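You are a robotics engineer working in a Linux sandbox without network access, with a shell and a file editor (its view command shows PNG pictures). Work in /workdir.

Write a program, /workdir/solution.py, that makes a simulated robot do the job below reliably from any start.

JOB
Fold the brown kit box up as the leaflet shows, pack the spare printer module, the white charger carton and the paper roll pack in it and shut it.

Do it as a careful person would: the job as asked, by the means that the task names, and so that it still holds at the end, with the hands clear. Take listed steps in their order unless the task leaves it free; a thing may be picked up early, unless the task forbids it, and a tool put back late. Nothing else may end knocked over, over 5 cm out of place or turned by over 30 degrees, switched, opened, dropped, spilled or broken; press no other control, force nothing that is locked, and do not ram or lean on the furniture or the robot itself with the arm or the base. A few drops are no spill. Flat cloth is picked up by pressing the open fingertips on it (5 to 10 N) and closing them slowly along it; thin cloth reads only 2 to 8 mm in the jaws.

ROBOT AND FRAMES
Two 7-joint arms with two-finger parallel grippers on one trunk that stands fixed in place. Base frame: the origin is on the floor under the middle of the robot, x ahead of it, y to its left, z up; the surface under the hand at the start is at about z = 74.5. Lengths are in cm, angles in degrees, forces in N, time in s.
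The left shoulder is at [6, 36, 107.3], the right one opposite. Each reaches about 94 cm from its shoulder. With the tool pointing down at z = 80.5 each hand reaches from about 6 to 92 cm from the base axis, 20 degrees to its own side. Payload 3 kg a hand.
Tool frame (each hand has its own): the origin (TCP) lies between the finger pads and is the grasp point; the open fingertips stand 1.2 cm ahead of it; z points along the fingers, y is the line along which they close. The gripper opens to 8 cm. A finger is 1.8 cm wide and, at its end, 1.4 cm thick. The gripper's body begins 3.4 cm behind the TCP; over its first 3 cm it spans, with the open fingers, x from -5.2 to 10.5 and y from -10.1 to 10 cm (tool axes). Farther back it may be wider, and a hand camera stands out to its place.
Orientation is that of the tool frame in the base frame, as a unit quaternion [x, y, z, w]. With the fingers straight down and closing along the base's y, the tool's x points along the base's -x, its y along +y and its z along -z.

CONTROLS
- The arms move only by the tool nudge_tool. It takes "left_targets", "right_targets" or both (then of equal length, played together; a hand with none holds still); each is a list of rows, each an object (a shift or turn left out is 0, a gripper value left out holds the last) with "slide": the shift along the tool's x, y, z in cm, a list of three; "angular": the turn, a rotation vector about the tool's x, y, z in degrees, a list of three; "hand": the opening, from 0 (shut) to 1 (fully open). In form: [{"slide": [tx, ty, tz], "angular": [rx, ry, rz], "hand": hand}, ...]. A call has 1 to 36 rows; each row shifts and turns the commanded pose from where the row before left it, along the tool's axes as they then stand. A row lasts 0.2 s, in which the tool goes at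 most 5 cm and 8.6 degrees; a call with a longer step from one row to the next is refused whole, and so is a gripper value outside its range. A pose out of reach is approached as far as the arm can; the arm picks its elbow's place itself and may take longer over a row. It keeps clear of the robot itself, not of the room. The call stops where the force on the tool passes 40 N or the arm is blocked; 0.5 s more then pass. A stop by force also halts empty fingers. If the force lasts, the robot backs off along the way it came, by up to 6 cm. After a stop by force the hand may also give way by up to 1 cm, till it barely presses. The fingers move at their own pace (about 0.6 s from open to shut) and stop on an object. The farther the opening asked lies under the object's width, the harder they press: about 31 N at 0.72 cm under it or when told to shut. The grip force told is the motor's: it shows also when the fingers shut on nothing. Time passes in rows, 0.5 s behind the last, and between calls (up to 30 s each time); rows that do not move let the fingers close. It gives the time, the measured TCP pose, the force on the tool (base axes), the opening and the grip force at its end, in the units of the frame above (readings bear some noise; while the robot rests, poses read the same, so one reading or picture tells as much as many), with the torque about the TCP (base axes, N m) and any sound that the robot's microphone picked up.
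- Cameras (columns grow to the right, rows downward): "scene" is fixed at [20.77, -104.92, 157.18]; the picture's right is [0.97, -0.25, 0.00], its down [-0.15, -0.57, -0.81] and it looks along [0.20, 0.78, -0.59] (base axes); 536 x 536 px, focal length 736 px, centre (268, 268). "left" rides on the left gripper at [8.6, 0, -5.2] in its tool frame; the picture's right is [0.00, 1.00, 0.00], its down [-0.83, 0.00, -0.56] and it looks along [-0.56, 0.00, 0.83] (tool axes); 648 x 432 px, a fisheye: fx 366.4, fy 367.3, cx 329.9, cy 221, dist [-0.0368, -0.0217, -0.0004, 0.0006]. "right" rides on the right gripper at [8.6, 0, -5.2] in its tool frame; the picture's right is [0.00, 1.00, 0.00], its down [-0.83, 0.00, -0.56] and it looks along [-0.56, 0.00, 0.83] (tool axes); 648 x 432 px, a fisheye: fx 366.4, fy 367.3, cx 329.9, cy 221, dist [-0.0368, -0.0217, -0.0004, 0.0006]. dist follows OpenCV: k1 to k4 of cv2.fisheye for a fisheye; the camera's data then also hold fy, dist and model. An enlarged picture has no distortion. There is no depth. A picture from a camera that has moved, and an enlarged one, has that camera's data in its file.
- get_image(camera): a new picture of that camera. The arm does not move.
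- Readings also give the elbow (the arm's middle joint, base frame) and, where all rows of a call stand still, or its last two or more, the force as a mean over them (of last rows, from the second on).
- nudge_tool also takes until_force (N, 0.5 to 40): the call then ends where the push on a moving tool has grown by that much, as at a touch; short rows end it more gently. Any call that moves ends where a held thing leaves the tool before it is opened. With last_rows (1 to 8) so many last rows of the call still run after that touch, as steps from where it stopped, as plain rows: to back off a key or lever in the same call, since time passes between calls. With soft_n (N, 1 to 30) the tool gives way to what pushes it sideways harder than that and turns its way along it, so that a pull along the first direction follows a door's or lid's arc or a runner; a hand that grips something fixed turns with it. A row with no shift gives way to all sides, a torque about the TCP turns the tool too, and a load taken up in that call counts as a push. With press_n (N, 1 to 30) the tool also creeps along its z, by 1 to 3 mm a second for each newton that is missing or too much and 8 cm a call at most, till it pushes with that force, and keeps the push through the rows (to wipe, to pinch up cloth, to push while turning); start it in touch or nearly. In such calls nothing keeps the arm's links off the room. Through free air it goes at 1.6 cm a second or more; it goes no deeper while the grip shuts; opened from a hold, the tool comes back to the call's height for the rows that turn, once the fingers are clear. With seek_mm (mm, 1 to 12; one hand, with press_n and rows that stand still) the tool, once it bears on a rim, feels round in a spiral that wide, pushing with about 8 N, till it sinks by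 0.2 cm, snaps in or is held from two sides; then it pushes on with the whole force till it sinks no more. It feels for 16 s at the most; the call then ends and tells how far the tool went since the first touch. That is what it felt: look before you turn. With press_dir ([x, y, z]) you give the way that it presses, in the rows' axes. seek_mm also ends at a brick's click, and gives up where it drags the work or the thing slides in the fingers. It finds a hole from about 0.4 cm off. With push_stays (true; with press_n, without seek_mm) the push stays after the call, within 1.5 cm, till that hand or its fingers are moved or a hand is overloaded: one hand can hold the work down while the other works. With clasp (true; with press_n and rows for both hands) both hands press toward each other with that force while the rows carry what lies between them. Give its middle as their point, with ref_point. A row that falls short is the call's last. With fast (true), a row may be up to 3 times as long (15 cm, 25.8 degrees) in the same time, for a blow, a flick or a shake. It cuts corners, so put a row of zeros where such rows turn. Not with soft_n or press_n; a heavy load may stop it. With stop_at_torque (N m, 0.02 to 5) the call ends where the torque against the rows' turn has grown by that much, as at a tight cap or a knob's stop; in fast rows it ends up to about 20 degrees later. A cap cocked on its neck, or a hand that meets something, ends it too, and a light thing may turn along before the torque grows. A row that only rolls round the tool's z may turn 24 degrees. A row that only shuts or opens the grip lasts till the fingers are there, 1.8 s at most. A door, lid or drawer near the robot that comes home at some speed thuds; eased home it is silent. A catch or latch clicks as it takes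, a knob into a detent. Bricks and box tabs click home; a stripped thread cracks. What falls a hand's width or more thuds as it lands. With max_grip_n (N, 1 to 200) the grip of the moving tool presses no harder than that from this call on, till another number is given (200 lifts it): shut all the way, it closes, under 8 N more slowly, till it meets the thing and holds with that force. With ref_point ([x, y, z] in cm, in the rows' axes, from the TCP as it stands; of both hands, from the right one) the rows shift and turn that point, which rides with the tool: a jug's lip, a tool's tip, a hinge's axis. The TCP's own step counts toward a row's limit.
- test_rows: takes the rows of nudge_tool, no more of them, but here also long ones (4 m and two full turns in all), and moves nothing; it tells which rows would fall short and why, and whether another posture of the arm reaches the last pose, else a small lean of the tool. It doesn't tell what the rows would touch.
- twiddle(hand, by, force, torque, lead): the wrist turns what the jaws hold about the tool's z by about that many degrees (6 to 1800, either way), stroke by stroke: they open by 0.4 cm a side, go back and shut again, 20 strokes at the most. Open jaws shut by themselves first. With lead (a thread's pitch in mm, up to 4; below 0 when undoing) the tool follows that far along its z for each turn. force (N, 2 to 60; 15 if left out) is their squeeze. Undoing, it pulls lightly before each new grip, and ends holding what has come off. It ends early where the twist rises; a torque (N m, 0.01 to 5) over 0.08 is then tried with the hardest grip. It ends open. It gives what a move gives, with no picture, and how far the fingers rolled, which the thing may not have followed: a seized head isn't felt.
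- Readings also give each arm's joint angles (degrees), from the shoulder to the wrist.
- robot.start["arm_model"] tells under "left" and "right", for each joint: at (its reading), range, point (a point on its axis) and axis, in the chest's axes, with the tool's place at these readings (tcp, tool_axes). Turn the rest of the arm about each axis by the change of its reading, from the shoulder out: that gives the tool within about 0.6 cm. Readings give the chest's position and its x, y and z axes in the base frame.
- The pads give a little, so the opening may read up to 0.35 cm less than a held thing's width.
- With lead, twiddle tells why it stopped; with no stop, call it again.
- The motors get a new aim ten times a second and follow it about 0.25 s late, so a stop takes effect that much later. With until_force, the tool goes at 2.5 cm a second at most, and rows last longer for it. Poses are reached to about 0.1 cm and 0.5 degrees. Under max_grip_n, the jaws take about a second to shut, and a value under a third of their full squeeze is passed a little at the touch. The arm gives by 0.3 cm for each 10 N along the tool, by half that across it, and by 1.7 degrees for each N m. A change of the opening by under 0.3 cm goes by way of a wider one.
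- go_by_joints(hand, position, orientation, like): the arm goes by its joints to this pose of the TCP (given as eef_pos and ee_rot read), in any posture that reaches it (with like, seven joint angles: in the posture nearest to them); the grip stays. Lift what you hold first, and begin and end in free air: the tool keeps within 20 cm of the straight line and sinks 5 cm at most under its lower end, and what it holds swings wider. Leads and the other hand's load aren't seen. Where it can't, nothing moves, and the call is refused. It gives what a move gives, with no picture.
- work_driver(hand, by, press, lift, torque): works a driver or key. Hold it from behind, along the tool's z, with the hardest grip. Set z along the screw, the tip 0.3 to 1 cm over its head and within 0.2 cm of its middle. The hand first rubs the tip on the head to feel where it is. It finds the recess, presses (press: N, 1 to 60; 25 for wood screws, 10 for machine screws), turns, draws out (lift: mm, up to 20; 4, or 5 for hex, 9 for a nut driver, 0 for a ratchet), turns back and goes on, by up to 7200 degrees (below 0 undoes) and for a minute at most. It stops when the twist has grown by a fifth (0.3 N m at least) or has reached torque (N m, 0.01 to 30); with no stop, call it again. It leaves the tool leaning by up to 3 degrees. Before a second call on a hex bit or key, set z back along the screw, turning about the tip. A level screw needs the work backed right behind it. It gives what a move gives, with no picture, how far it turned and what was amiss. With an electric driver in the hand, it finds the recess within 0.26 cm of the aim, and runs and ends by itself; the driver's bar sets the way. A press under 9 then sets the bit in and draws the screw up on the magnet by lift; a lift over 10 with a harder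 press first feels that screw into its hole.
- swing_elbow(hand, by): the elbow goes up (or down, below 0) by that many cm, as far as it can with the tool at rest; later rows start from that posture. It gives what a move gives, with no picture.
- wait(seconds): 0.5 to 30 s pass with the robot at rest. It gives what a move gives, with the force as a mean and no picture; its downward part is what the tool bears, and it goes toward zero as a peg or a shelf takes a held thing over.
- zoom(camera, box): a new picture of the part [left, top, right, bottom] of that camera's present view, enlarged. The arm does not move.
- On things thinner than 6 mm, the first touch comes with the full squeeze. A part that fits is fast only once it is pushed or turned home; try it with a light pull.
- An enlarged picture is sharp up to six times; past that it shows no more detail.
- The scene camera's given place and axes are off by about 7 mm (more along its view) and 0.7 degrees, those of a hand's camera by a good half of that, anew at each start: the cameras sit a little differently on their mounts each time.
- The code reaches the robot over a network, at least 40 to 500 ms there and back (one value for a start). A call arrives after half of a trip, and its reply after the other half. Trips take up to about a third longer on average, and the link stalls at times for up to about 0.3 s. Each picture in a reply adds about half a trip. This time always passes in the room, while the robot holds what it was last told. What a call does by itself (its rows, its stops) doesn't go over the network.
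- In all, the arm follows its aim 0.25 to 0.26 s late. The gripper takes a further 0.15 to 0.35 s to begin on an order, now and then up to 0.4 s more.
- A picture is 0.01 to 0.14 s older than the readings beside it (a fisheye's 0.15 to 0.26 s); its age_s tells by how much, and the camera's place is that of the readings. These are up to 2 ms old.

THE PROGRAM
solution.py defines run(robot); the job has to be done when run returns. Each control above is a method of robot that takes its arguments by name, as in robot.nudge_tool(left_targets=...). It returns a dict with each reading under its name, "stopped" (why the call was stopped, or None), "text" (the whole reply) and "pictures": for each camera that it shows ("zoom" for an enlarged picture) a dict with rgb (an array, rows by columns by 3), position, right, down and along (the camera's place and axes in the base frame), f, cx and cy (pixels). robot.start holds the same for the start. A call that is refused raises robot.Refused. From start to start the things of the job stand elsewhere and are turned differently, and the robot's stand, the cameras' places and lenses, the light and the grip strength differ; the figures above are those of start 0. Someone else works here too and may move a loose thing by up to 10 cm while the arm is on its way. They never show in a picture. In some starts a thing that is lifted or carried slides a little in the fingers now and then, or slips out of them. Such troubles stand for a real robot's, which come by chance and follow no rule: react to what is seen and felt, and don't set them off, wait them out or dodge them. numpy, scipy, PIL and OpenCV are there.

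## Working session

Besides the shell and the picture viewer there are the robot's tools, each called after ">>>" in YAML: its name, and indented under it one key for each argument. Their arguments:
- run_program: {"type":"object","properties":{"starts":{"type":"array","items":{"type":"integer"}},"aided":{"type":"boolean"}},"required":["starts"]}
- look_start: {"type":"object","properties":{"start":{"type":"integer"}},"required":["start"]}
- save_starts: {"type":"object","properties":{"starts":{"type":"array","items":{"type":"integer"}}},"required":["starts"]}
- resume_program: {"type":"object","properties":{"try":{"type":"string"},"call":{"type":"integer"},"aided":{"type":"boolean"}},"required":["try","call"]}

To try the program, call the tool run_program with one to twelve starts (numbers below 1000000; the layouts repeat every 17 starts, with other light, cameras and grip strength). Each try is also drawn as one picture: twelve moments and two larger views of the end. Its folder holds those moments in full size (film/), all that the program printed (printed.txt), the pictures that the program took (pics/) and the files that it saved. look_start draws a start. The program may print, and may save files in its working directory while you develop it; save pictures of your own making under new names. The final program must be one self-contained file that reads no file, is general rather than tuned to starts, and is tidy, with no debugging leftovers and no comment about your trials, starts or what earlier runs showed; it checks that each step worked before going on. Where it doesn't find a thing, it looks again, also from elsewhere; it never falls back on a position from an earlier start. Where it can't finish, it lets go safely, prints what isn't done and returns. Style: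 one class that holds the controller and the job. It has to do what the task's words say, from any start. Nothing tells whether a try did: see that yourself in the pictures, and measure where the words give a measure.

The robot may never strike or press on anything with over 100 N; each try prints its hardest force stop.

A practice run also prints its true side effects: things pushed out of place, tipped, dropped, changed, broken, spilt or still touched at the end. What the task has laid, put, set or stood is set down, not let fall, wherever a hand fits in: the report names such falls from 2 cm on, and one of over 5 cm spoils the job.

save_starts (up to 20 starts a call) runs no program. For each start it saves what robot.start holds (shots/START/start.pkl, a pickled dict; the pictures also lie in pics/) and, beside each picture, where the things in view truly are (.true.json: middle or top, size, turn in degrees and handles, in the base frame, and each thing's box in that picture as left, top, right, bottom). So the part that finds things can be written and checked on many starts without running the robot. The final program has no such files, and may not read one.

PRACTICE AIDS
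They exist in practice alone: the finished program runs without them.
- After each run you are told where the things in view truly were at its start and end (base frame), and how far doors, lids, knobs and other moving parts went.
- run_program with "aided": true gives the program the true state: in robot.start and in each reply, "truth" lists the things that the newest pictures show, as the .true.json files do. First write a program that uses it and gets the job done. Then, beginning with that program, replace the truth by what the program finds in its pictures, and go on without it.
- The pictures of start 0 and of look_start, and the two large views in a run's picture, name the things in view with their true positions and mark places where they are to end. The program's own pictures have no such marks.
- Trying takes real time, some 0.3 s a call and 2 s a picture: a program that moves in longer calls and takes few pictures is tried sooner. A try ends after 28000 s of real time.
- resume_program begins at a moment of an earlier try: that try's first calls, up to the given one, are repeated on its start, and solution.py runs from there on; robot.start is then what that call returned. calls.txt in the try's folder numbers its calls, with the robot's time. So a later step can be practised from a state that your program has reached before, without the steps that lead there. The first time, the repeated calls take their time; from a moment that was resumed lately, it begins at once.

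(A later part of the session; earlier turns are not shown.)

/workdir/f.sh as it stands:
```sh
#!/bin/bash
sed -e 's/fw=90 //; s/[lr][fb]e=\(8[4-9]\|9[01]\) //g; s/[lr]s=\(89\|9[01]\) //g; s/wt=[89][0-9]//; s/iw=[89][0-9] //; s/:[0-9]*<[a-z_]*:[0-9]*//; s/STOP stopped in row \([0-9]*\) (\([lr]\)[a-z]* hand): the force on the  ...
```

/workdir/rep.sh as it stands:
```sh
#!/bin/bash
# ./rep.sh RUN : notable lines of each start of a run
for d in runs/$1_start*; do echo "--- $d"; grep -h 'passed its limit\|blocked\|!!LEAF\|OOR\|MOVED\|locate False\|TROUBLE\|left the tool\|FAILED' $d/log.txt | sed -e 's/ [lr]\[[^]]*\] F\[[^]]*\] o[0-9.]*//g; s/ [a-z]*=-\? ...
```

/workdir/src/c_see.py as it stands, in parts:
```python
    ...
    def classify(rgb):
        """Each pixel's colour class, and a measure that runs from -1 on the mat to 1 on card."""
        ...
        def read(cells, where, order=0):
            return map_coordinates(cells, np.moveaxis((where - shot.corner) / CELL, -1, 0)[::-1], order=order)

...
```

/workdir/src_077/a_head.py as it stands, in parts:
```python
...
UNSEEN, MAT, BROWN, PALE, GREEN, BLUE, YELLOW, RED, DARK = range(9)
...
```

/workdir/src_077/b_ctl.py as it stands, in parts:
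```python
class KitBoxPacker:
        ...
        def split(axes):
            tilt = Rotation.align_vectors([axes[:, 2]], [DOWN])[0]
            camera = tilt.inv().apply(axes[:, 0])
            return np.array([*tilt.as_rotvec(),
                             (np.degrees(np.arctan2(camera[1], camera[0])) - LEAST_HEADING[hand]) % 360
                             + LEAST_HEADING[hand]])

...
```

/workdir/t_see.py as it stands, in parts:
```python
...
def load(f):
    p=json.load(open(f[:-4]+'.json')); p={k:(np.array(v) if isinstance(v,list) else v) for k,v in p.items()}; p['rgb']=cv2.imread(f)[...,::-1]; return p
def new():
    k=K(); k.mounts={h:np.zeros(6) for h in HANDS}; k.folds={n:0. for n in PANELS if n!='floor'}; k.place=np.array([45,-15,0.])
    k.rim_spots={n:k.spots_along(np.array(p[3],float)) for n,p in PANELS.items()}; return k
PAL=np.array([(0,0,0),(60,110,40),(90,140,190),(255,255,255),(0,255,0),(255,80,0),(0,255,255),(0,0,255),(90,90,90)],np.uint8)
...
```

>>> run_program:
  starts: [43,44,45,46,47,48,49,50]
  aided: true

```text
start 43: the program ran to its end; ended at 841 s after 366 calls; force stops 0; side effects: none; picture: runs/078_start43/film.png
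truly, at the start (base frame, cm): brown kit box middle [44.1, -21.1, 74.6], turned -180.0 degrees; spare printer module middle [61.7, 18.9, 76.1], turned -98.0 degrees; brown kit box inside top [44.1, -21.2, 74.8], turned -180.0 degrees; white charger carton middle [56.8, 3.1, 75.9], turned 105.0 degrees; paper roll pack middle [48.2, 13.7, 76.0], turned 115.0 degrees; brown kit box back wall middle [44.1, -31.5, 74.6], turned to -0.0 degrees (shut 90.0, open 0.0); brown kit box left back ear middle [56.3, -31.5, 74.6], turned to 0.0 degrees (shut 90.0, open 0.0); brown kit box left side middle [56.4, -21.1, 74.6], turned to 0.0 degrees (shut 90.0, open 0.0); brown kit box lid middle [44.1, -41.5, 74.6], turned to 0.0 degrees (shut 90.0, open 0.0); brown kit box left lid wing middle [55.3, -41.8, 74.6], turned to 0.0 degrees (shut 90.0, open 0.0); brown kit box right back ear middle [31.9, -31.5, 74.6], turned to 0.0 degrees (shut 90.0, open 0.0); brown kit box right side middle [31.9, -21.1, 74.6], turned to 0.0 degrees (shut 90.0, open 0.0); brown kit box right lid wing middle [33.0, -41.8, 74.6], turned to 0.0 degrees (shut 90.0, open 0.0); brown kit box front wall middle [44.1, -10.6, 74.6], turned to -0.0 degrees (shut 90.0, open 0.0); brown kit box lid flap middle [44.1, -51.0, 74.6], turned to 0.0 degrees (shut 90.0, open 0.0); brown kit box left front ear middle [56.3, -10.6, 74.6], turned to -0.0 degrees (shut 90.0, open 0.0)
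truly, at the end (base frame, cm): brown kit box middle [50.2, -1.6, 74.6], turned 177.0 degrees; spare printer module middle [45.6, -0.2, 76.4], turned 177.0 degrees; brown kit box wall top middle [50.6, 6.0, 79.8], turned to 83.9 degrees (shut 90.0, open 0.0); brown kit box front wall middle [50.6, 6.4, 77.2], turned to 89.5 degrees (shut 90.0, open 0.0); brown kit box inner wall middle [50.6, 5.6, 77.3], turned to 95.2 degrees (shut 90.0, open 0.0); brown kit box lid flap middle [50.6, 5.2, 77.0], turned to 86.3 degrees (shut 90.0, open 0.0); brown kit box lid middle [50.1, -2.2, 79.4], turned to 93.6 degrees (shut 90.0, open 0.0); brown kit box right side middle [40.5, -1.0, 77.2], turned to 89.9 degrees (shut 90.0, open 0.0); brown kit box right lid wing middle [41.1, -1.4, 77.5], turned to 92.8 degrees (shut 90.0, open 0.0); long card divider middle [49.8, -80.5, 77.0], turned 0.0 degrees; brown kit box left side middle [59.8, -2.1, 77.2], turned to 89.6 degrees (shut 90.0, open 0.0); short card divider middle [49.8, -85.0, 77.0], turned 0.0 degrees
truly, parts that move: brown kit box back wall turns from 90 (shut) to 0 (open) degrees: -0 at the start, -7.1 to 90.5 on the way, 88.8 at the end; brown kit box left back ear turns from 90 (shut) to 0 (open) degrees: 0 at the start, -51.3 to 150 on the way, 89.5 at the end; brown kit box left side turns from 90 (shut) to 0 (open) degrees: 0 at the start, 0 to 152.6 on the way, 89.6 at the end; brown kit box lid turns from 90 (shut) to 0 (open) degrees: 0 at the start, -0.5 to 93.6 on the way, 93.6 at the end; brown kit box left lid wing turns from 90 (shut) to 0 (open) degrees: 0 at the start, 0 to 161.8 on the way, 91.2 at the end; brown kit box right back ear turns from 90 (shut) to 0 (open) degrees: 0 at the start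, -49.3 to 154.3 on the way, 89.5 at the end; brown kit box right side turns from 90 (shut) to 0 (open) degrees: 0 at the start, 0 to 152 on the way, 89.9 at the end; brown kit box right lid wing turns from 90 (shut) to 0 (open) degrees: 0 at the start, 0 to 164.3 on the way, 92.8 at the end
The box is folded, packed and shut.

start 44: the program ran to its end; ended at 891 s after 392 calls; force stops 0; side effects: none; picture: runs/078_start44/film.png
truly, at the start (base frame, cm): brown kit box middle [38.9, -19.4, 74.6], turned 170.0 degrees; spare printer module middle [40.9, 14.5, 76.1], turned -178.0 degrees; brown kit box inside top [38.9, -19.5, 74.8], turned 170.0 degrees; white charger carton middle [68.3, 12.7, 75.9], turned -122.0 degrees; paper roll pack middle [34.3, 4.5, 76.0], turned 163.0 degrees; brown kit box left back ear middle [49.0, -31.8, 74.6], turned to 0.0 degrees (shut 90.0, open 0.0); brown kit box left lid wing middle [46.2, -41.8, 74.6], turned to 0.0 degrees (shut 90.0, open 0.0); brown kit box back wall middle [37.0, -29.7, 74.6], turned to -0.0 degrees (shut 90.0, open 0.0); brown kit box left side middle [50.9, -21.6, 74.6], turned to 0.0 degrees (shut 90.0, open 0.0); brown kit box lid middle [35.2, -39.5, 74.6], turned to -0.0 degrees (shut 90.0, open 0.0); brown kit box left front ear middle [52.8, -11.2, 74.6], turned to -0.0 degrees (shut 90.0, open 0.0); brown kit box lid flap middle [33.5, -48.8, 74.6], turned to 0.0 degrees (shut 90.0, open 0.0); brown kit box right back ear middle [25.0, -27.5, 74.6], turned to 0.0 degrees (shut 90.0, open 0.0); brown kit box front wall middle [40.8, -9.1, 74.6], turned to -0.0 degrees (shut 90.0, open 0.0); brown kit box right lid wing middle [24.2, -37.8, 74.6], turned to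 0.0 degrees (shut 90.0, open 0.0); brown kit box right side middle [26.9, -17.2, 74.6], turned to 0.0 degrees (shut 90.0, open 0.0)
truly, at the end (base frame, cm): brown kit box middle [50.1, -1.8, 74.6], turned 176.0 degrees; spare printer module middle [45.2, -0.2, 76.4], turned 176.0 degrees; brown kit box wall top middle [50.6, 5.8, 79.8], turned to 84.3 degrees (shut 90.0, open 0.0); brown kit box right front ear middle [43.9, 6.2, 77.2], turned to 89.6 degrees (shut 90.0, open 0.0); brown kit box front wall middle [50.6, 6.1, 77.2], turned to 89.5 degrees (shut 90.0, open 0.0); brown kit box inner wall middle [50.6, 5.4, 77.3], turned to 94.9 degrees (shut 90.0, open 0.0); brown kit box lid flap middle [50.5, 5.0, 77.1], turned to 86.7 degrees (shut 90.0, open 0.0); long card divider middle [44.8, -75.5, 77.0], turned 0.0 degrees; brown kit box right side middle [40.4, -1.2, 77.2], turned to 90.1 degrees (shut 90.0, open 0.0); brown kit box lid middle [50.0, -2.4, 79.5], turned to 93.2 degrees (shut 90.0, open 0.0); brown kit box right lid wing middle [40.9, -1.6, 77.5], turned to 91.4 degrees (shut 90.0, open 0.0); short card divider middle [44.8, -80.0, 77.0], turned 0.0 degrees; divider holder middle [44.8, -80.0, 75.4], turned -90.0 degrees; brown kit box left side middle [59.7, -2.5, 77.2], turned to 89.5 degrees (shut 90.0, open 0.0); short card divider middle [44.8, -84.5, 77.0], turned 0.0 degrees
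truly, parts that move: brown kit box left back ear turns from 90 (shut) to 0 (open) degrees: 0 at the start, -52.5 to 148.8 on the way, 89.5 at the end; brown kit box left lid wing turns from 90 (shut) to 0 (open) degrees: 0 at the start, 0 to 163.8 on the way, 92.5 at the end; brown kit box back wall turns from 90 (shut) to 0 (open) degrees: -0 at the start, -5.7 to 90.5 on the way, 88.8 at the end; brown kit box left side turns from 90 (shut) to 0 (open) degrees: 0 at the start, 0 to 153.3 on the way, 89.5 at the end; brown kit box lid turns from 90 (shut) to 0 (open) degrees: -0 at the start, -0.6 to 93.2 on the way, 93.2 at the end; brown kit box left front ear turns from 90 (shut) to 0 (open) degrees: -0 at the start, -53.6 to 153.9 on the way, 89.6 at the end; brown kit box lid flap turns from 90 (shut) to 0 (open) degrees: 0 at the start, 0 to 110.5 on the way, 86.7 at the end; brown kit box right back ear turns from 90 (shut) to 0 (open) degrees: 0 at the start, -51.7 to 153.8 on the way, 89.5 at the end
clear the work area: the paper roll pack is no longer where it was seen
pack the paper roll pack: stopped in row 4 (left hand): the held thing left the tool; the commanded pose is now the measured one
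The box is folded, packed and shut.

start 45: the program ran to its end; ended at 856 s after 365 calls; force stops 0; side effects: none; picture: runs/078_start45/film.png
truly, at the start (base frame, cm): brown kit box middle [55.3, -18.0, 74.6], turned 152.0 degrees; spare printer module middle [79.8, 5.6, 76.1], turned -58.0 degrees; brown kit box inside top [55.2, -18.1, 74.8], turned 152.0 degrees; white charger carton middle [51.5, 10.4, 75.9], turned 99.0 degrees; paper roll pack middle [48.8, 21.8, 76.0], turned 40.0 degrees; brown kit box right side middle [44.5, -12.3, 74.6], turned to 0.0 degrees (shut 90.0, open 0.0); brown kit box back wall middle [50.4, -27.2, 74.6], turned to -0.0 degrees (shut 90.0, open 0.0); brown kit box front wall middle [60.1, -8.7, 74.6], turned to -0.0 degrees (shut 90.0, open 0.0); brown kit box right back ear middle [39.6, -21.5, 74.6], turned to 0.0 degrees (shut 90.0, open 0.0); brown kit box right front ear middle [49.4, -3.0, 74.6], turned to -0.0 degrees (shut 90.0, open 0.0); brown kit box wall top middle [61.5, -6.1, 74.6], turned to -0.0 degrees (shut 90.0, open 0.0); brown kit box left side middle [66.1, -23.6, 74.6], turned to 0.0 degrees (shut 90.0, open 0.0); brown kit box inner wall middle [62.8, -3.6, 74.6], turned to -0.0 degrees (shut 90.0, open 0.0); brown kit box left back ear middle [61.3, -32.9, 74.6], turned to 0.0 degrees (shut 90.0, open 0.0); brown kit box left front ear middle [71.0, -14.3, 74.6], turned to -0.0 degrees (shut 90.0, open 0.0); brown kit box lid middle [45.8, -36.1, 74.6], turned to -0.0 degrees (shut 90.0, open 0.0)
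truly, at the end (base frame, cm): brown kit box middle [50.1, -1.8, 74.6], turned 177.0 degrees; spare printer module middle [45.2, -0.3, 76.4], turned -5.0 degrees; brown kit box wall top middle [50.5, 5.8, 79.8], turned to 83.1 degrees (shut 90.0, open 0.0); brown kit box front wall middle [50.5, 6.1, 77.2], turned to 89.5 degrees (shut 90.0, open 0.0); brown kit box inner wall middle [50.5, 5.4, 77.3], turned to 96.1 degrees (shut 90.0, open 0.0); brown kit box lid flap middle [50.5, 5.0, 77.1], turned to 85.3 degrees (shut 90.0, open 0.0); long card divider middle [54.8, -75.5, 77.0], turned 0.0 degrees; brown kit box right side middle [40.4, -1.2, 77.2], turned to 90.3 degrees (shut 90.0, open 0.0); brown kit box lid middle [50.0, -2.5, 79.5], turned to 94.4 degrees (shut 90.0, open 0.0); brown kit box right lid wing middle [41.0, -1.7, 77.5], turned to 93.1 degrees (shut 90.0, open 0.0); short card divider middle [54.8, -80.0, 77.0], turned 0.0 degrees; divider holder middle [54.8, -80.0, 75.4], turned -90.0 degrees; brown kit box left side middle [59.7, -2.3, 77.2], turned to 89.6 degrees (shut 90.0, open 0.0); short card divider middle [54.8, -84.5, 77.0], turned 0.0 degrees
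truly, parts that move: brown kit box right side turns from 90 (shut) to 0 (open) degrees: 0 at the start, -0.1 to 152.5 on the way, 90.3 at the end; brown kit box back wall turns from 90 (shut) to 0 (open) degrees: -0 at the start, -7.7 to 90.5 on the way, 87.6 at the end; brown kit box front wall turns from 90 (shut) to 0 (open) degrees: -0 at the start, -0 to 90.5 on the way, 89.5 at the end; brown kit box right back ear turns from 90 (shut) to 0 (open) degrees: 0 at the start, -51 to 154.4 on the way, 89.5 at the end; brown kit box right front ear turns from 90 (shut) to 0 (open) degrees: -0 at the start, -49.7 to 155.3 on the way, 89.6 at the end; brown kit box wall top turns from 90 (shut) to 0 (open) degrees: -0 at the start, -0 to 98.2 on the way, 83.1 at the end; brown kit box left side turns from 90 (shut) to 0 (open) degrees: 0 at the start, 0 to 150 on the way, 89.6 at the end; brown kit box inner wall turns from 90 (shut) to 0 (open) degrees: -0 at the start, -0 to 110 on the way, 96.1 at the end
The box is folded, packed and shut.

start 46: the program ran to its end; ended at 959 s after 421 calls; force stops 1, the hardest at 40 N; side effects: none; picture: runs/078_start46/film.png
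truly, at the start (base frame, cm): brown kit box middle [44.4, -19.6, 74.6], turned -159.0 degrees; spare printer module middle [49.7, 20.7, 76.1], turned -163.0 degrees; brown kit box inside top [44.5, -19.8, 74.8], turned -159.0 degrees; white charger carton middle [46.7, 6.9, 75.9], turned 42.0 degrees; paper roll pack middle [33.2, 6.4, 76.0], turned -97.0 degrees; leaflet middle [76.0, -12.1, 87.8], turned -71.0 degrees; brown kit box left back ear middle [59.6, -24.9, 74.6], turned to 0.0 degrees (shut 90.0, open 0.0); brown kit box left side middle [55.8, -15.2, 74.6], turned to 0.0 degrees (shut 90.0, open 0.0); brown kit box back wall middle [48.3, -29.4, 74.6], turned to -0.0 degrees (shut 90.0, open 0.0); brown kit box left lid wing middle [62.4, -34.9, 74.6], turned to 0.0 degrees (shut 90.0, open 0.0); brown kit box left front ear middle [52.0, -5.4, 74.6], turned to -0.0 degrees (shut 90.0, open 0.0); brown kit box lid middle [51.9, -38.7, 74.6], turned to 0.0 degrees (shut 90.0, open 0.0); brown kit box front wall middle [40.6, -9.9, 74.6], turned to -0.0 degrees (shut 90.0, open 0.0); brown kit box wall top middle [39.6, -7.2, 74.6], turned to -0.0 degrees (shut 90.0, open 0.0); brown kit box right back ear middle [36.9, -33.8, 74.6], turned to 0.0 degrees (shut 90.0, open 0.0); brown kit box right side middle [33.1, -24.1, 74.6], turned to 0.0 degrees (shut 90.0, open 0.0)
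truly, at the end (base frame, cm): brown kit box middle [47.6, -1.8, 74.6], turned 177.0 degrees; spare printer module middle [42.9, -0.1, 76.4], turned 176.0 degrees; brown kit box wall top middle [48.1, 5.8, 79.8], turned to 85.8 degrees (shut 90.0, open 0.0); brown kit box right front ear middle [41.3, 6.2, 77.2], turned to 89.6 degrees (shut 90.0, open 0.0); brown kit box front wall middle [48.1, 6.1, 77.2], turned to 89.5 degrees (shut 90.0, open 0.0); brown kit box inner wall middle [48.0, 5.4, 77.3], turned to 93.4 degrees (shut 90.0, open 0.0); brown kit box lid flap middle [48.0, 4.9, 77.0], turned to 84.9 degrees (shut 90.0, open 0.0); long card divider middle [44.8, -75.5, 77.0], turned 0.0 degrees; brown kit box lid middle [47.6, -2.5, 79.4], turned to 94.9 degrees (shut 90.0, open 0.0); brown kit box right side middle [38.0, -1.2, 77.2], turned to 89.7 degrees (shut 90.0, open 0.0); brown kit box right lid wing middle [38.5, -1.7, 77.4], turned to 92.1 degrees (shut 90.0, open 0.0); short card divider middle [44.8, -80.0, 77.0], turned 0.0 degrees; divider holder middle [44.8, -80.0, 75.4], turned -90.0 degrees; brown kit box left side middle [57.2, -2.4, 77.2], turned to 89.7 degrees (shut 90.0, open 0.0); short card divider middle [44.8, -84.5, 77.0], turned 0.0 degrees
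truly, parts that move: brown kit box left back ear turns from 90 (shut) to 0 (open) degrees: 0 at the start, -47.3 to 148.3 on the way, 89.6 at the end; brown kit box left side turns from 90 (shut) to 0 (open) degrees: 0 at the start, 0 to 152 on the way, 89.7 at the end; brown kit box back wall turns from 90 (shut) to 0 (open) degrees: -0 at the start, -7.9 to 90.5 on the way, 87.7 at the end; brown kit box left lid wing turns from 90 (shut) to 0 (open) degrees: 0 at the start, 0 to 164.1 on the way, 91.9 at the end; brown kit box left front ear turns from 90 (shut) to 0 (open) degrees: -0 at the start, -49.2 to 155.2 on the way, 89.6 at the end; brown kit box lid turns from 90 (shut) to 0 (open) degrees: 0 at the start, -0.6 to 94.9 on the way, 94.9 at the end; brown kit box front wall turns from 90 (shut) to 0 (open) degrees: -0 at the start, -0 to 90.5 on the way, 89.5 at the end; brown kit box wall top turns from 90 (shut) to 0 (open) degrees: -0 at the start, -0.1 to 98 on the way, 85.8 at the end
pack the charger carton: the charger carton is no longer where it was seen
pack the charger carton: the charger carton is no longer where it was seen
pack the charger carton: the charger carton is no longer where it was seen
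The box is folded, packed and shut.

start 47: the program ran to its end; ended at 877 s after 381 calls; force stops 0; side effects: none; picture: runs/078_start47/film.png
truly, at the start (base frame, cm): brown kit box middle [44.2, -18.6, 74.6], turned 171.0 degrees; spare printer module middle [66.5, -0.6, 76.1], turned 25.0 degrees; brown kit box inside top [44.1, -18.8, 74.8], turned 171.0 degrees; white charger carton middle [46.8, 7.3, 75.9], turned 166.0 degrees; paper roll pack middle [42.3, 20.1, 76.0], turned -91.0 degrees; leaflet middle [72.5, -34.2, 87.8], turned -108.0 degrees; brown kit box left back ear middle [54.6, -30.8, 74.6], turned to 0.0 degrees (shut 90.0, open 0.0); brown kit box left side middle [56.2, -20.5, 74.6], turned to 0.0 degrees (shut 90.0, open 0.0); brown kit box left lid wing middle [51.9, -40.8, 74.6], turned to 0.0 degrees (shut 90.0, open 0.0); brown kit box back wall middle [42.5, -28.9, 74.6], turned to -0.0 degrees (shut 90.0, open 0.0); brown kit box lid middle [40.9, -38.8, 74.6], turned to 0.0 degrees (shut 90.0, open 0.0); brown kit box left front ear middle [57.9, -10.1, 74.6], turned to -0.0 degrees (shut 90.0, open 0.0); brown kit box front wall middle [45.8, -8.2, 74.6], turned to -0.0 degrees (shut 90.0, open 0.0); brown kit box lid flap middle [39.4, -48.1, 74.6], turned to 0.0 degrees (shut 90.0, open 0.0); brown kit box wall top middle [46.3, -5.4, 74.6], turned to -0.0 degrees (shut 90.0, open 0.0); brown kit box right back ear middle [30.5, -27.0, 74.6], turned to 0.0 degrees (shut 90.0, open 0.0)
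truly, at the end (base frame, cm): brown kit box middle [50.5, -1.8, 74.6], turned 178.0 degrees; spare printer module middle [45.5, -0.8, 76.4], turned -2.0 degrees; brown kit box wall top middle [50.8, 5.8, 79.8], turned to 85.2 degrees (shut 90.0, open 0.0); brown kit box front wall middle [50.8, 6.1, 77.2], turned to 89.5 degrees (shut 90.0, open 0.0); brown kit box inner wall middle [50.7, 5.4, 77.3], turned to 93.9 degrees (shut 90.0, open 0.0); brown kit box lid flap middle [50.7, 5.0, 77.1], turned to 85.4 degrees (shut 90.0, open 0.0); leaflet middle [72.5, -34.2, 87.8], turned -108.0 degrees; brown kit box lid middle [50.5, -2.5, 79.5], turned to 94.3 degrees (shut 90.0, open 0.0); brown kit box right side middle [40.9, -1.5, 77.2], turned to 90.0 degrees (shut 90.0, open 0.0); brown kit box right lid wing middle [41.3, -1.9, 77.5], turned to 90.3 degrees (shut 90.0, open 0.0); long card divider middle [44.8, -80.5, 77.0], turned 0.0 degrees; brown kit box left side middle [60.2, -2.1, 77.2], turned to 89.6 degrees (shut 90.0, open 0.0); short card divider middle [44.8, -85.0, 77.0], turned 0.0 degrees; divider holder middle [44.8, -85.0, 75.4], turned -90.0 degrees
truly, parts that move: brown kit box left back ear turns from 90 (shut) to 0 (open) degrees: 0 at the start, -50.3 to 148.4 on the way, 89.6 at the end; brown kit box left side turns from 90 (shut) to 0 (open) degrees: 0 at the start, 0 to 152.5 on the way, 89.6 at the end; brown kit box left lid wing turns from 90 (shut) to 0 (open) degrees: 0 at the start, 0 to 165.1 on the way, 92.5 at the end; brown kit box back wall turns from 90 (shut) to 0 (open) degrees: -0 at the start, -7.2 to 90.5 on the way, 87.6 at the end; brown kit box lid turns from 90 (shut) to 0 (open) degrees: 0 at the start, -0.6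 to 94.3 on the way, 94.3 at the end; brown kit box left front ear turns from 90 (shut) to 0 (open) degrees: -0 at the start, -51.2 to 152.1 on the way, 89.6 at the end; brown kit box front wall turns from 90 (shut) to 0 (open) degrees: -0 at the start, -0 to 90.5 on the way, 89.5 at the end; brown kit box lid flap turns from 90 (shut) to 0 (open) degrees: 0 at the start, 0 to 112.1 on the way, 85.4 at the end
clear the work area: the charger carton is no longer where it was seen
The box is folded, packed and shut.

start 48: the program ran to its end; ended at 839 s after 329 calls; force stops 0; side effects: none; picture: runs/078_start48/film.png
truly, at the start (base frame, cm): brown kit box middle [47.6, 1.4, 74.6], turned -171.0 degrees; spare printer module middle [67.2, 23.3, 76.1], turned 39.0 degrees; brown kit box inside top [47.6, 1.2, 74.8], turned -171.0 degrees; white charger carton middle [38.1, 27.8, 75.9], turned 126.0 degrees; paper roll pack middle [56.1, 33.1, 76.0], turned 138.0 degrees; leaflet middle [76.5, -13.4, 87.8], turned -98.0 degrees; brown kit box left back ear middle [61.2, -7.0, 74.6], turned to 0.0 degrees (shut 90.0, open 0.0); brown kit box left lid wing middle [61.8, -17.4, 74.6], turned to 0.0 degrees (shut 90.0, open 0.0); brown kit box back wall middle [49.2, -9.0, 74.6], turned to -0.0 degrees (shut 90.0, open 0.0); brown kit box lid middle [50.7, -18.8, 74.6], turned to 0.0 degrees (shut 90.0, open 0.0); brown kit box left side middle [59.7, 3.3, 74.6], turned to 0.0 degrees (shut 90.0, open 0.0); brown kit box lid flap middle [52.2, -28.2, 74.6], turned to 0.0 degrees (shut 90.0, open 0.0); brown kit box right lid wing middle [39.7, -20.8, 74.6], turned to 0.0 degrees (shut 90.0, open 0.0); brown kit box left front ear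 middle [58.0, 13.6, 74.6], turned to -0.0 degrees (shut 90.0, open 0.0); brown kit box right back ear middle [37.1, -10.8, 74.6], turned to 0.0 degrees (shut 90.0, open 0.0); brown kit box inner wall middle [45.1, 17.4, 74.6], turned to -0.0 degrees (shut 90.0, open 0.0)
truly, at the end (base frame, cm): brown kit box middle [50.1, -1.8, 74.6], turned 176.0 degrees; spare printer module middle [45.4, -0.1, 76.4], turned -5.0 degrees; long card divider middle [49.8, -65.5, 77.0], turned 0.0 degrees; brown kit box wall top middle [50.6, 5.8, 79.8], turned to 83.3 degrees (shut 90.0, open 0.0); short card divider middle [49.8, -70.0, 77.0], turned 0.0 degrees; brown kit box right front ear middle [43.9, 6.2, 77.2], turned to 89.6 degrees (shut 90.0, open 0.0); brown kit box front wall middle [50.6, 6.1, 77.2], turned to 89.5 degrees (shut 90.0, open 0.0); divider holder middle [49.8, -70.0, 75.4], turned -90.0 degrees; brown kit box inner wall middle [50.6, 5.4, 77.3], turned to 95.9 degrees (shut 90.0, open 0.0); brown kit box lid flap middle [50.6, 5.0, 77.1], turned to 85.4 degrees (shut 90.0, open 0.0); short card divider middle [49.8, -74.5, 77.0], turned 0.0 degrees; brown kit box right side middle [40.5, -1.2, 77.2], turned to 89.8 degrees (shut 90.0, open 0.0); brown kit box lid middle [50.1, -2.5, 79.5], turned to 94.3 degrees (shut 90.0, open 0.0); brown kit box right lid wing middle [41.0, -1.7, 77.5], turned to 92.4 degrees (shut 90.0, open 0.0); brown kit box left side middle [59.8, -2.4, 77.2], turned to 89.8 degrees (shut 90.0, open 0.0)
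truly, parts that move: brown kit box left back ear turns from 90 (shut) to 0 (open) degrees: 0 at the start, -50.1 to 150.6 on the way, 89.5 at the end; brown kit box left lid wing turns from 90 (shut) to 0 (open) degrees: 0 at the start, 0 to 162.9 on the way, 92.1 at the end; brown kit box back wall turns from 90 (shut) to 0 (open) degrees: -0 at the start, -10.7 to 90.5 on the way, 87.6 at the end; brown kit box lid turns from 90 (shut) to 0 (open) degrees: 0 at the start, -0.6 to 94.3 on the way, 94.3 at the end; brown kit box left side turns from 90 (shut) to 0 (open) degrees: 0 at the start, 0 to 152.5 on the way, 89.8 at the end; brown kit box lid flap turns from 90 (shut) to 0 (open) degrees: 0 at the start, 0 to 113.9 on the way, 85.4 at the end; brown kit box right lid wing turns from 90 (shut) to 0 (open) degrees: 0 at the start, 0 to 163 on the way, 92.4 at the end; brown kit box left front ear turns from 90 (shut) to 0 (open) degrees: -0 at the start, -51 to 153.6 on the way, 89.6 at the end
The box is folded, packed and shut.

start 49: the program ran to its end; ended at 982 s after 397 calls; force stops 0; side effects: none; picture: runs/078_start49/film.png
truly, at the start (base frame, cm): brown kit box middle [48.7, -27.6, 74.6], turned -161.0 degrees; spare printer module middle [49.4, 13.0, 76.1], turned -84.0 degrees; brown kit box inside top [48.8, -27.8, 74.8], turned -161.0 degrees; white charger carton middle [36.3, 11.8, 75.9], turned 168.0 degrees; paper roll pack middle [39.9, -1.5, 76.0], turned 148.0 degrees; brown kit box back wall middle [52.1, -37.5, 74.6], turned to -0.0 degrees (shut 90.0, open 0.0); marker pen middle [81.8, 7.0, 75.4], turned 160.0 degrees; brown kit box lid middle [55.3, -46.9, 74.6], turned to 0.0 degrees (shut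 90.0, open 0.0); brown kit box left back ear middle [63.6, -33.5, 74.6], turned to 0.0 degrees (shut 90.0, open 0.0); brown kit box left lid wing middle [66.0, -43.6, 74.6], turned to 0.0 degrees (shut 90.0, open 0.0); brown kit box right back ear middle [40.5, -41.4, 74.6], turned to 0.0 degrees (shut 90.0, open 0.0); brown kit box left side middle [60.3, -23.7, 74.6], turned to 0.0 degrees (shut 90.0, open 0.0); leaflet middle [77.9, -22.2, 87.8], turned -89.0 degrees; brown kit box right lid wing middle [44.8, -50.8, 74.6], turned to 0.0 degrees (shut 90.0, open 0.0); brown kit box lid flap middle [58.3, -55.9, 74.6], turned to 0.0 degrees (shut 90.0, open 0.0); brown kit box left front ear middle [56.9, -13.7, 74.6], turned to -0.0 degrees (shut 90.0, open 0.0)
truly, at the end (base frame, cm): brown kit box middle [50.0, -1.7, 74.6], turned 177.0 degrees; spare printer module middle [45.5, -0.3, 76.4], turned -4.0 degrees; brown kit box wall top middle [50.5, 5.9, 79.8], turned to 85.3 degrees (shut 90.0, open 0.0); brown kit box front wall middle [50.5, 6.3, 77.2], turned to 89.5 degrees (shut 90.0, open 0.0); brown kit box inner wall middle [50.5, 5.6, 77.3], turned to 93.9 degrees (shut 90.0, open 0.0); brown kit box lid flap middle [50.4, 5.1, 77.1], turned to 85.3 degrees (shut 90.0, open 0.0); brown kit box right side middle [40.4, -1.1, 77.2], turned to 90.3 degrees (shut 90.0, open 0.0); brown kit box lid middle [50.0, -2.4, 79.5], turned to 94.4 degrees (shut 90.0, open 0.0); brown kit box right lid wing middle [40.9, -1.6, 77.5], turned to 92.6 degrees (shut 90.0, open 0.0); brown kit box left side middle [59.7, -2.2, 77.2], turned to 89.8 degrees (shut 90.0, open 0.0); long card divider middle [44.8, -85.5, 77.0], turned 0.0 degrees; brown kit box back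 wall middle [49.6, -9.7, 77.2], turned to 87.7 degrees (shut 90.0, open 0.0)
truly, parts that move: brown kit box back wall turns from 90 (shut) to 0 (open) degrees: -0 at the start, -7 to 90.6 on the way, 87.7 at the end; brown kit box lid turns from 90 (shut) to 0 (open) degrees: 0 at the start, -0.5 to 94.4 on the way, 94.4 at the end; brown kit box left back ear turns from 90 (shut) to 0 (open) degrees: 0 at the start, -55 to 152.4 on the way, 89.5 at the end; brown kit box left lid wing turns from 90 (shut) to 0 (open) degrees: 0 at the start, 0 to 163.9 on the way, 92.7 at the end; brown kit box right back ear turns from 90 (shut) to 0 (open) degrees: 0 at the start, -54.2 to 160.1 on the way, 89.5 at the end; brown kit box left side turns from 90 (shut) to 0 (open) degrees: 0 at the start, 0 to 154.3 on the way, 89.8 at the end; brown kit box right lid wing turns from 90 (shut) to 0 (open) degrees: 0 at the start, 0 to 163.2 on the way, 92.6 at the end; brown kit box lid flap turns from 90 (shut) to 0 (open) degrees: 0 at the start, 0 to 118.8 on the way, 85.3 at the end
The box is folded, packed and shut.

start 50: the program ran to its end; ended at 861 s after 364 calls; force stops 1, the hardest at 40 N; side effects: none; picture: runs/078_start50/film.png
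truly, at the start (base frame, cm): brown kit box middle [39.3, -15.5, 74.6], turned 174.0 degrees; spare printer module middle [59.7, 8.9, 76.1], turned 13.0 degrees; brown kit box inside top [39.3, -15.7, 74.8], turned 174.0 degrees; white charger carton middle [48.9, 16.4, 75.9], turned -13.0 degrees; paper roll pack middle [35.0, 12.3, 76.0], turned 149.0 degrees; brown kit box left back ear middle [50.3, -27.2, 74.6], turned to 0.0 degrees (shut 90.0, open 0.0); brown kit box left side middle [51.5, -16.8, 74.6], turned to 0.0 degrees (shut 90.0, open 0.0); leaflet middle [78.5, -20.7, 87.8], turned -86.0 degrees; brown kit box left lid wing middle [48.2, -37.3, 74.6], turned to 0.0 degrees (shut 90.0, open 0.0); brown kit box back wall middle [38.2, -25.9, 74.6], turned to -0.0 degrees (shut 90.0, open 0.0); brown kit box left front ear middle [52.6, -6.4, 74.6], turned to -0.0 degrees (shut 90.0, open 0.0); brown kit box lid middle [37.1, -35.8, 74.6], turned to 0.0 degrees (shut 90.0, open 0.0); marker pen middle [81.8, 17.0, 75.4], turned 160.0 degrees; brown kit box front wall middle [40.5, -5.1, 74.6], turned to -0.0 degrees (shut 90.0, open 0.0); brown kit box inner wall middle [41.1, 0.6, 74.6], turned to -0.0 degrees (shut 90.0, open 0.0); brown kit box wall top middle [40.8, -2.2, 74.6], turned to -0.0 degrees (shut 90.0, open 0.0)
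truly, at the end (base frame, cm): brown kit box middle [50.4, -1.6, 74.6], turned 177.0 degrees; spare printer module middle [45.8, -0.4, 76.4], turned -2.0 degrees; brown kit box wall top middle [50.8, 6.0, 79.7], turned to 92.3 degrees (shut 90.0, open 0.0); brown kit box front wall middle [50.8, 6.3, 77.2], turned to 89.4 degrees (shut 90.0, open 0.0); brown kit box inner wall middle [50.7, 5.6, 77.2], turned to 86.9 degrees (shut 90.0, open 0.0); brown kit box lid flap middle [50.7, 5.2, 77.0], turned to 85.2 degrees (shut 90.0, open 0.0); long card divider middle [44.8, -75.5, 77.0], turned 0.0 degrees; brown kit box right side middle [40.7, -1.1, 77.2], turned to 90.1 degrees (shut 90.0, open 0.0); brown kit box lid middle [50.3, -2.3, 79.4], turned to 94.6 degrees (shut 90.0, open 0.0); brown kit box right lid wing middle [41.3, -1.6, 77.5], turned to 93.2 degrees (shut 90.0, open 0.0); short card divider middle [44.8, -80.0, 77.0], turned 0.0 degrees; divider holder middle [44.8, -80.0, 75.4], turned -90.0 degrees; brown kit box left side middle [60.0, -2.1, 77.2], turned to 89.7 degrees (shut 90.0, open 0.0); short card divider middle [44.8, -84.5, 77.0], turned 0.0 degrees
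truly, parts that move: brown kit box left back ear turns from 90 (shut) to 0 (open) degrees: 0 at the start, -51.1 to 149.7 on the way, 89.5 at the end; brown kit box left side turns from 90 (shut) to 0 (open) degrees: 0 at the start, 0 to 152.8 on the way, 89.7 at the end; brown kit box left lid wing turns from 90 (shut) to 0 (open) degrees: 0 at the start, 0 to 166.1 on the way, 93.5 at the end; brown kit box back wall turns from 90 (shut) to 0 (open) degrees: -0 at the start, -5.7 to 90.5 on the way, 87.9 at the end; brown kit box left front ear turns from 90 (shut) to 0 (open) degrees: -0 at the start, -52.3 to 154.1 on the way, 89.6 at the end; brown kit box lid turns from 90 (shut) to 0 (open) degrees: 0 at the start, -0.5 to 94.6 on the way, 94.6 at the end; brown kit box front wall turns from 90 (shut) to 0 (open) degrees: -0 at the start, -0 to 90.6 on the way, 89.4 at the end; brown kit box inner wall turns from 90 (shut) to 0 (open) degrees: -0 at the start, -0 to 108.2 on the way, 86.9 at the end
The box is folded, packed and shut.
```

```bash
cd /workdir; ./rep.sh 078; awk '/== pack the charger/,/== pack the paper/' runs/078_start46/log.txt | grep "find\|shift\|TROUB\|locate" | cut -c1-170; awk '/== pack the paper/,/== shut/' runs/078_start44/log.txt | grep -v "shoot\|untwist" | W=170 ./f.sh | sed 's/box\[.*\(HELD\|MOVED\)/\1/; s/box\[.*//' 
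```

```text
--- runs/078_start43
--- runs/078_start44
#33 63 pick<put_aside  MOVED oll pack[7. 0.6 0. ]t0
 TROUBLE "solution.py", line 888, in put_aside | "solution.py", line 832, in pick | raise RuntimeError(f'the {name} is no longer w
#174 386 fold_front_wall<attempt  touch 
#333 754 pick<pack  touch 
 TROUBLE "solution.py", line 285, in go | "solution.py", line 242, in move | raise RuntimeError(stopped) | RuntimeError: stopped i
--- runs/078_start45
--- runs/078_start46
#93 199 touch_down<pin  FSl40 
 TROUBLE "solution.py", line 1292, in pack | "solution.py", line 832, in pick | raise RuntimeError(f'the {name} is no longer where
 TROUBLE "solution.py", line 1292, in pack | "solution.py", line 832, in pick | raise RuntimeError(f'the {name} is no longer where
 TROUBLE "solution.py", line 1292, in pack | "solution.py", line 832, in pick | raise RuntimeError(f'the {name} is no longer where
--- runs/078_start47
#18 36 pick<put_aside  MOVED r carton[5. 4.7 0. ]t0
 TROUBLE "solution.py", line 888, in put_aside | "solution.py", line 832, in pick | raise RuntimeError(f'the {name} is no longer w
#372 858 shut<attempt  touch 
--- runs/078_start48
#320 818 shut<attempt  touch 
--- runs/078_start49
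--- runs/078_start50
#109 234 unpin<fold_side  FSl40 
   find charger carton [60.14 19.11  0.14] true [([60.3, 19.1, 75.9], 0.0, 0)]
#326 0 shoot:393<shift_of:818 
   shift charger carton [inf inf inf] true [array([ 0.16, -0.01])]
   TROUBLE "solution.py", line 1292, in pack | "solution.py", line 832, in pick | raise RuntimeError(f'the {name} is no longer where it was seen') | RuntimeError: the cha
   locate True [47.46 -1.78 -3.7 ] share 1.00 fw=91 bw=2 l=3 f=60 ns=89 nw=94 nbe=85 nfe=90 fs=90 fw=94 fbe=84 ffe=89
   find charger carton [ 60.13  19.07 178.64] true [([60.3, 19.1, 75.9], 0.0, 0)]
#336 0 shoot:393<shift_of:818 
   shift charger carton [inf inf inf] true [array([0.17, 0.03])]
   TROUBLE "solution.py", line 1292, in pack | "solution.py", line 832, in pick | raise RuntimeError(f'the {name} is no longer where it was seen') | RuntimeError: the cha
   locate True [47.47 -1.78 -3.72] share 1.00 fw=91 bw=2 l=3 f=60 ns=89 nw=94 nbe=85 nfe=90 fs=90 fw=94 fbe=84 ffe=89
   find charger carton [60.16 19.05  0.3 ] true [([60.3, 19.1, 75.9], 0.0, 0)]
#346 0 shoot:393<shift_of:818 
   shift charger carton [inf inf inf] true [array([0.14, 0.05])]
   TROUBLE "solution.py", line 1292, in pack | "solution.py", line 832, in pick | raise RuntimeError(f'the {name} is no longer where it was seen') | RuntimeError: the cha
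   locate True [47.5  -1.78 -3.69] share 1.00 fw=91 bw=2 l=2 f=60 ns=89 nw=94 nbe=85 nfe=90 fs=90 fw=94 fbe=84 ffe=89
   find charger carton [ 60.12  19.04 179.59] true [([60.3, 19.1, 75.9], 0.0, 0)]
#356 0 shoot:393<shift_of:818 
   shift charger carton [-0.25 -0.03  0.19] true [array([0.18, 0.06])]
   locate True [47.45 -1.73 -3.76] share 1.00 fw=91 bw=-1 l=7 f=60 ns=89 nw=94 nbe=85 nfe=90 fs=90 fw=94 fbe=84 ffe=89
   find charger carton [ 47.07  -6.47 176.25] true [([47.2, -6.3, 76.2], -4.0, 0)]
== pack the paper roll pack at 325
#326 744 look l[-18.5 17.52 19.18] F[-0.4 0.4 -0. ] o7.95 r[ -2.62 -46.5 26.03] F[ 0. 0. -0.2] o7.98 
 find paper roll pack [32.77 16.93 0.87] true [([32.7, 17.0, 76.0], 91.0, 0)]
#328 746 pick l[-18.28 17.52 6.07] F[ 0.2 -1.1 0.8] o7.26 
#329 747 pick l[-18.44 17.51 5.14] F[-0.3 0.3 0.4] o7.26 
 shift paper roll pack [0.06 0.04 0.15] true [array([-0.07, 0.07])]
#331 749 pick l[-18.57 17.36 2.2 ] F[0.9 0.2 0.4] o7.26 
#332 752 grip l[-18.57 17.36 2.22] F[-0.1 0.1 0.1] o5.69 HELD[-0.1 -0. 0.7]t0
#333 754 pick l[-18.62 17.4 8.61] F[ 0.3 0.7 -0.1] o2.45 
 TROUBLE "solution.py", line 285, in go | "solution.py", line 242, in move | raise RuntimeError(stopped) | RuntimeError: stopped in row 4 (left hand): the held thing left
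#334 755 unpin l[-18.62 17.4 9.35] F[-0.4 0.7 0.3] o0.01 
#335 757 let_go l[-18.66 17.33 14.47] F[-1.3 0.5 0.3] o0.01 
#336 760 let_go l[-8.21 31.23 26.01] F[0.2 0.2 0.3] o0.01 r[ -2.59 -46.52 25.94] F[-0.1 -0. -0.3] o7.98 
#337 763 look l[-8.1 31.29 26.09] F[-0. -0.1 0.2] o0.01 r[ 2.18 -6.82 29.14] F[0.3 0.5 0.3] o7.98 
 locate True [49.88 -1.97 -4.13] share 1.00 bw=3 l=1 f=59 ns=90 nw=92 nbe=85 nfe=90 fs=90 fw=94 fbe=84 ffe=89
#339 768 look l[-18.23 17.75 19.21] F[-0.3 0.1 -0.1] o8.01 r[ -2.59 -46.5 26.04] F[ 0.2 -0.8 -0. ] o7.98 
 find paper roll pack [32.79 16.74 0.33] true [([32.8, 16.8, 76.0], 91.0, 0)]
#341 770 pick l[-18.51 17.4 5.96] F[-0.3 -0. -0.8] o7.3 
#342 771 pick l[-18.42 17.33 5.14] F[ 0. -0.6 -0.2] o7.3 
 shift paper roll pack [0.18 0.03 0.59] true [array([0.01, 0.06])]
#344 774 pick l[-18.41 17.39 2.34] F[ 0. -0.5 -0.3] o7.3 
#345 776 grip l[-18.4 17.4 2.33] F[0.1 0.1 0.2] o5.67 HELD[-0. -0. 0.8]t0
#346 778 pick l[-18.41 17.48 8.7 ] F[-0.5 0.3 -0.7] o5.67 HELD[-0. 0. 0.8]t0
#347 779 set_down l[-18.39 17.43 8.7 ] F[ 0.3 0. -1. ] o5.67 HELD[ 0. -0. 0.8]t0
#348 781 set_down l[5.06 1.32 8.79] F[ 0.6 -0.1 -0.4] o5.67 HELD[0. 0. 0.9]t0
#349 782 set_down l[5.02 1.15 8.35] F[-0.1 -0.5 -0.2] o5.67 HELD[-0. -0. 0.9]t0
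#350 787 set_down l[5.08 1.01 2.65] F[-0.2 0.6 0.7] o5.67 
#351 789 grip l[5.08 1.01 2.65] F[-0. 0. 0.1] o6.29 
#352 791 set_down l[5.03 1.07 9.59] F[ 0.3 -0.5 0.1] o6.29 
#353 793 look l[ 2.49 -0. 23.06] F[-0.5 0.1 0.7] o7.98 
 locate True [49.93 -1.81 -4.05] share 1.00 bw=-0 l=5 f=59 ns=90 nw=92 nbe=85 nfe=90 fs=90 fw=94 fbe=84 ffe=89
 find paper roll pack [ 55.03 -1.44 177.06] true [([55.0, -1.3, 76.3], 86.0, 0)]
 #354 the paper roll pack [-0.07 -0.01 -0.05] | llw=92 l=4 lf=56 rlw=92 
== shut the lid at 354
```

```bash
cd /workdir; ls runs/078_start46/pics | tail -30 | tr '\n' ' '; cat > t_46.py <<'EOF'
import pickle
exec(open('t_see.py').read().split("if __name__")[0])
class FakeRobot:
    def get_image(s,camera): return {'pictures':{camera:s.p}}
d='runs/078_start46'
n=max(int(re.findall(r'(\d+)\.pkl',f)[0]) for f in glob.glob(d+'/state*') if 'charger' in pickle.load(open(f,'rb'))[1])
st=pickle.load(open(d+f'/state_{n}.pkl','rb'))[0]
k=new(); k.__dict__.update(st); k.robot=FakeRobot(); k.reply={'left_opening':6.1}
ims=[]
for f in sys.argv[1:]:
    k.robot.p=load(d+f'/pics/{f}_left.png')
    c,b=k.classify(k.robot.p['rgb']); rgb=k.robot.p['rgb']
    red, green, blue = np.moveaxis(cv2.GaussianBlur(rgb.astype(np.float32), (0, 0), .8) + 6, -1, 0)
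    tint = np.stack([(green - red) / (green + red), (green - blue) / (green + blue)], -1)
    print(f,'mat',np.median(tint[c==MAT],0),'card',np.median(tint[c==BROWN],0), tint[200,330], rgb[200,330])
    ims.append(cv2.hconcat([PAL[c],rgb[...,::-1].copy()]))
cv2.imwrite('pics/v.png',cv2.vconcat(ims))
EOF
```

```text
382_left.json 382_left.png 385_left.json 385_left.png 390_right.json 390_right.png 392_left.json 392_left.png 395_left.json 395_left.png 401_right.json 401_right.png 403_left.json 403_left.png 406_left.json 406_left.png 418_left.json 418_left.png 421_left.json 421_left.png 424_left.json 424_left.png 435_left.json 435_left.png 437_right.json 437_right.png 457_left.json 457_left.png 473_right.json 473_right.png 
```

```bash
cd /workdir; python3 t_46.py 385 406
```

```text
385 mat [0.18 0.1 ] card [-0.02  0.06] [0.01 0.03] [154 159 148]
406 mat [0.18 0.1 ] card [-0.03  0.06] [0.01 0.03] [165 169 159]
```

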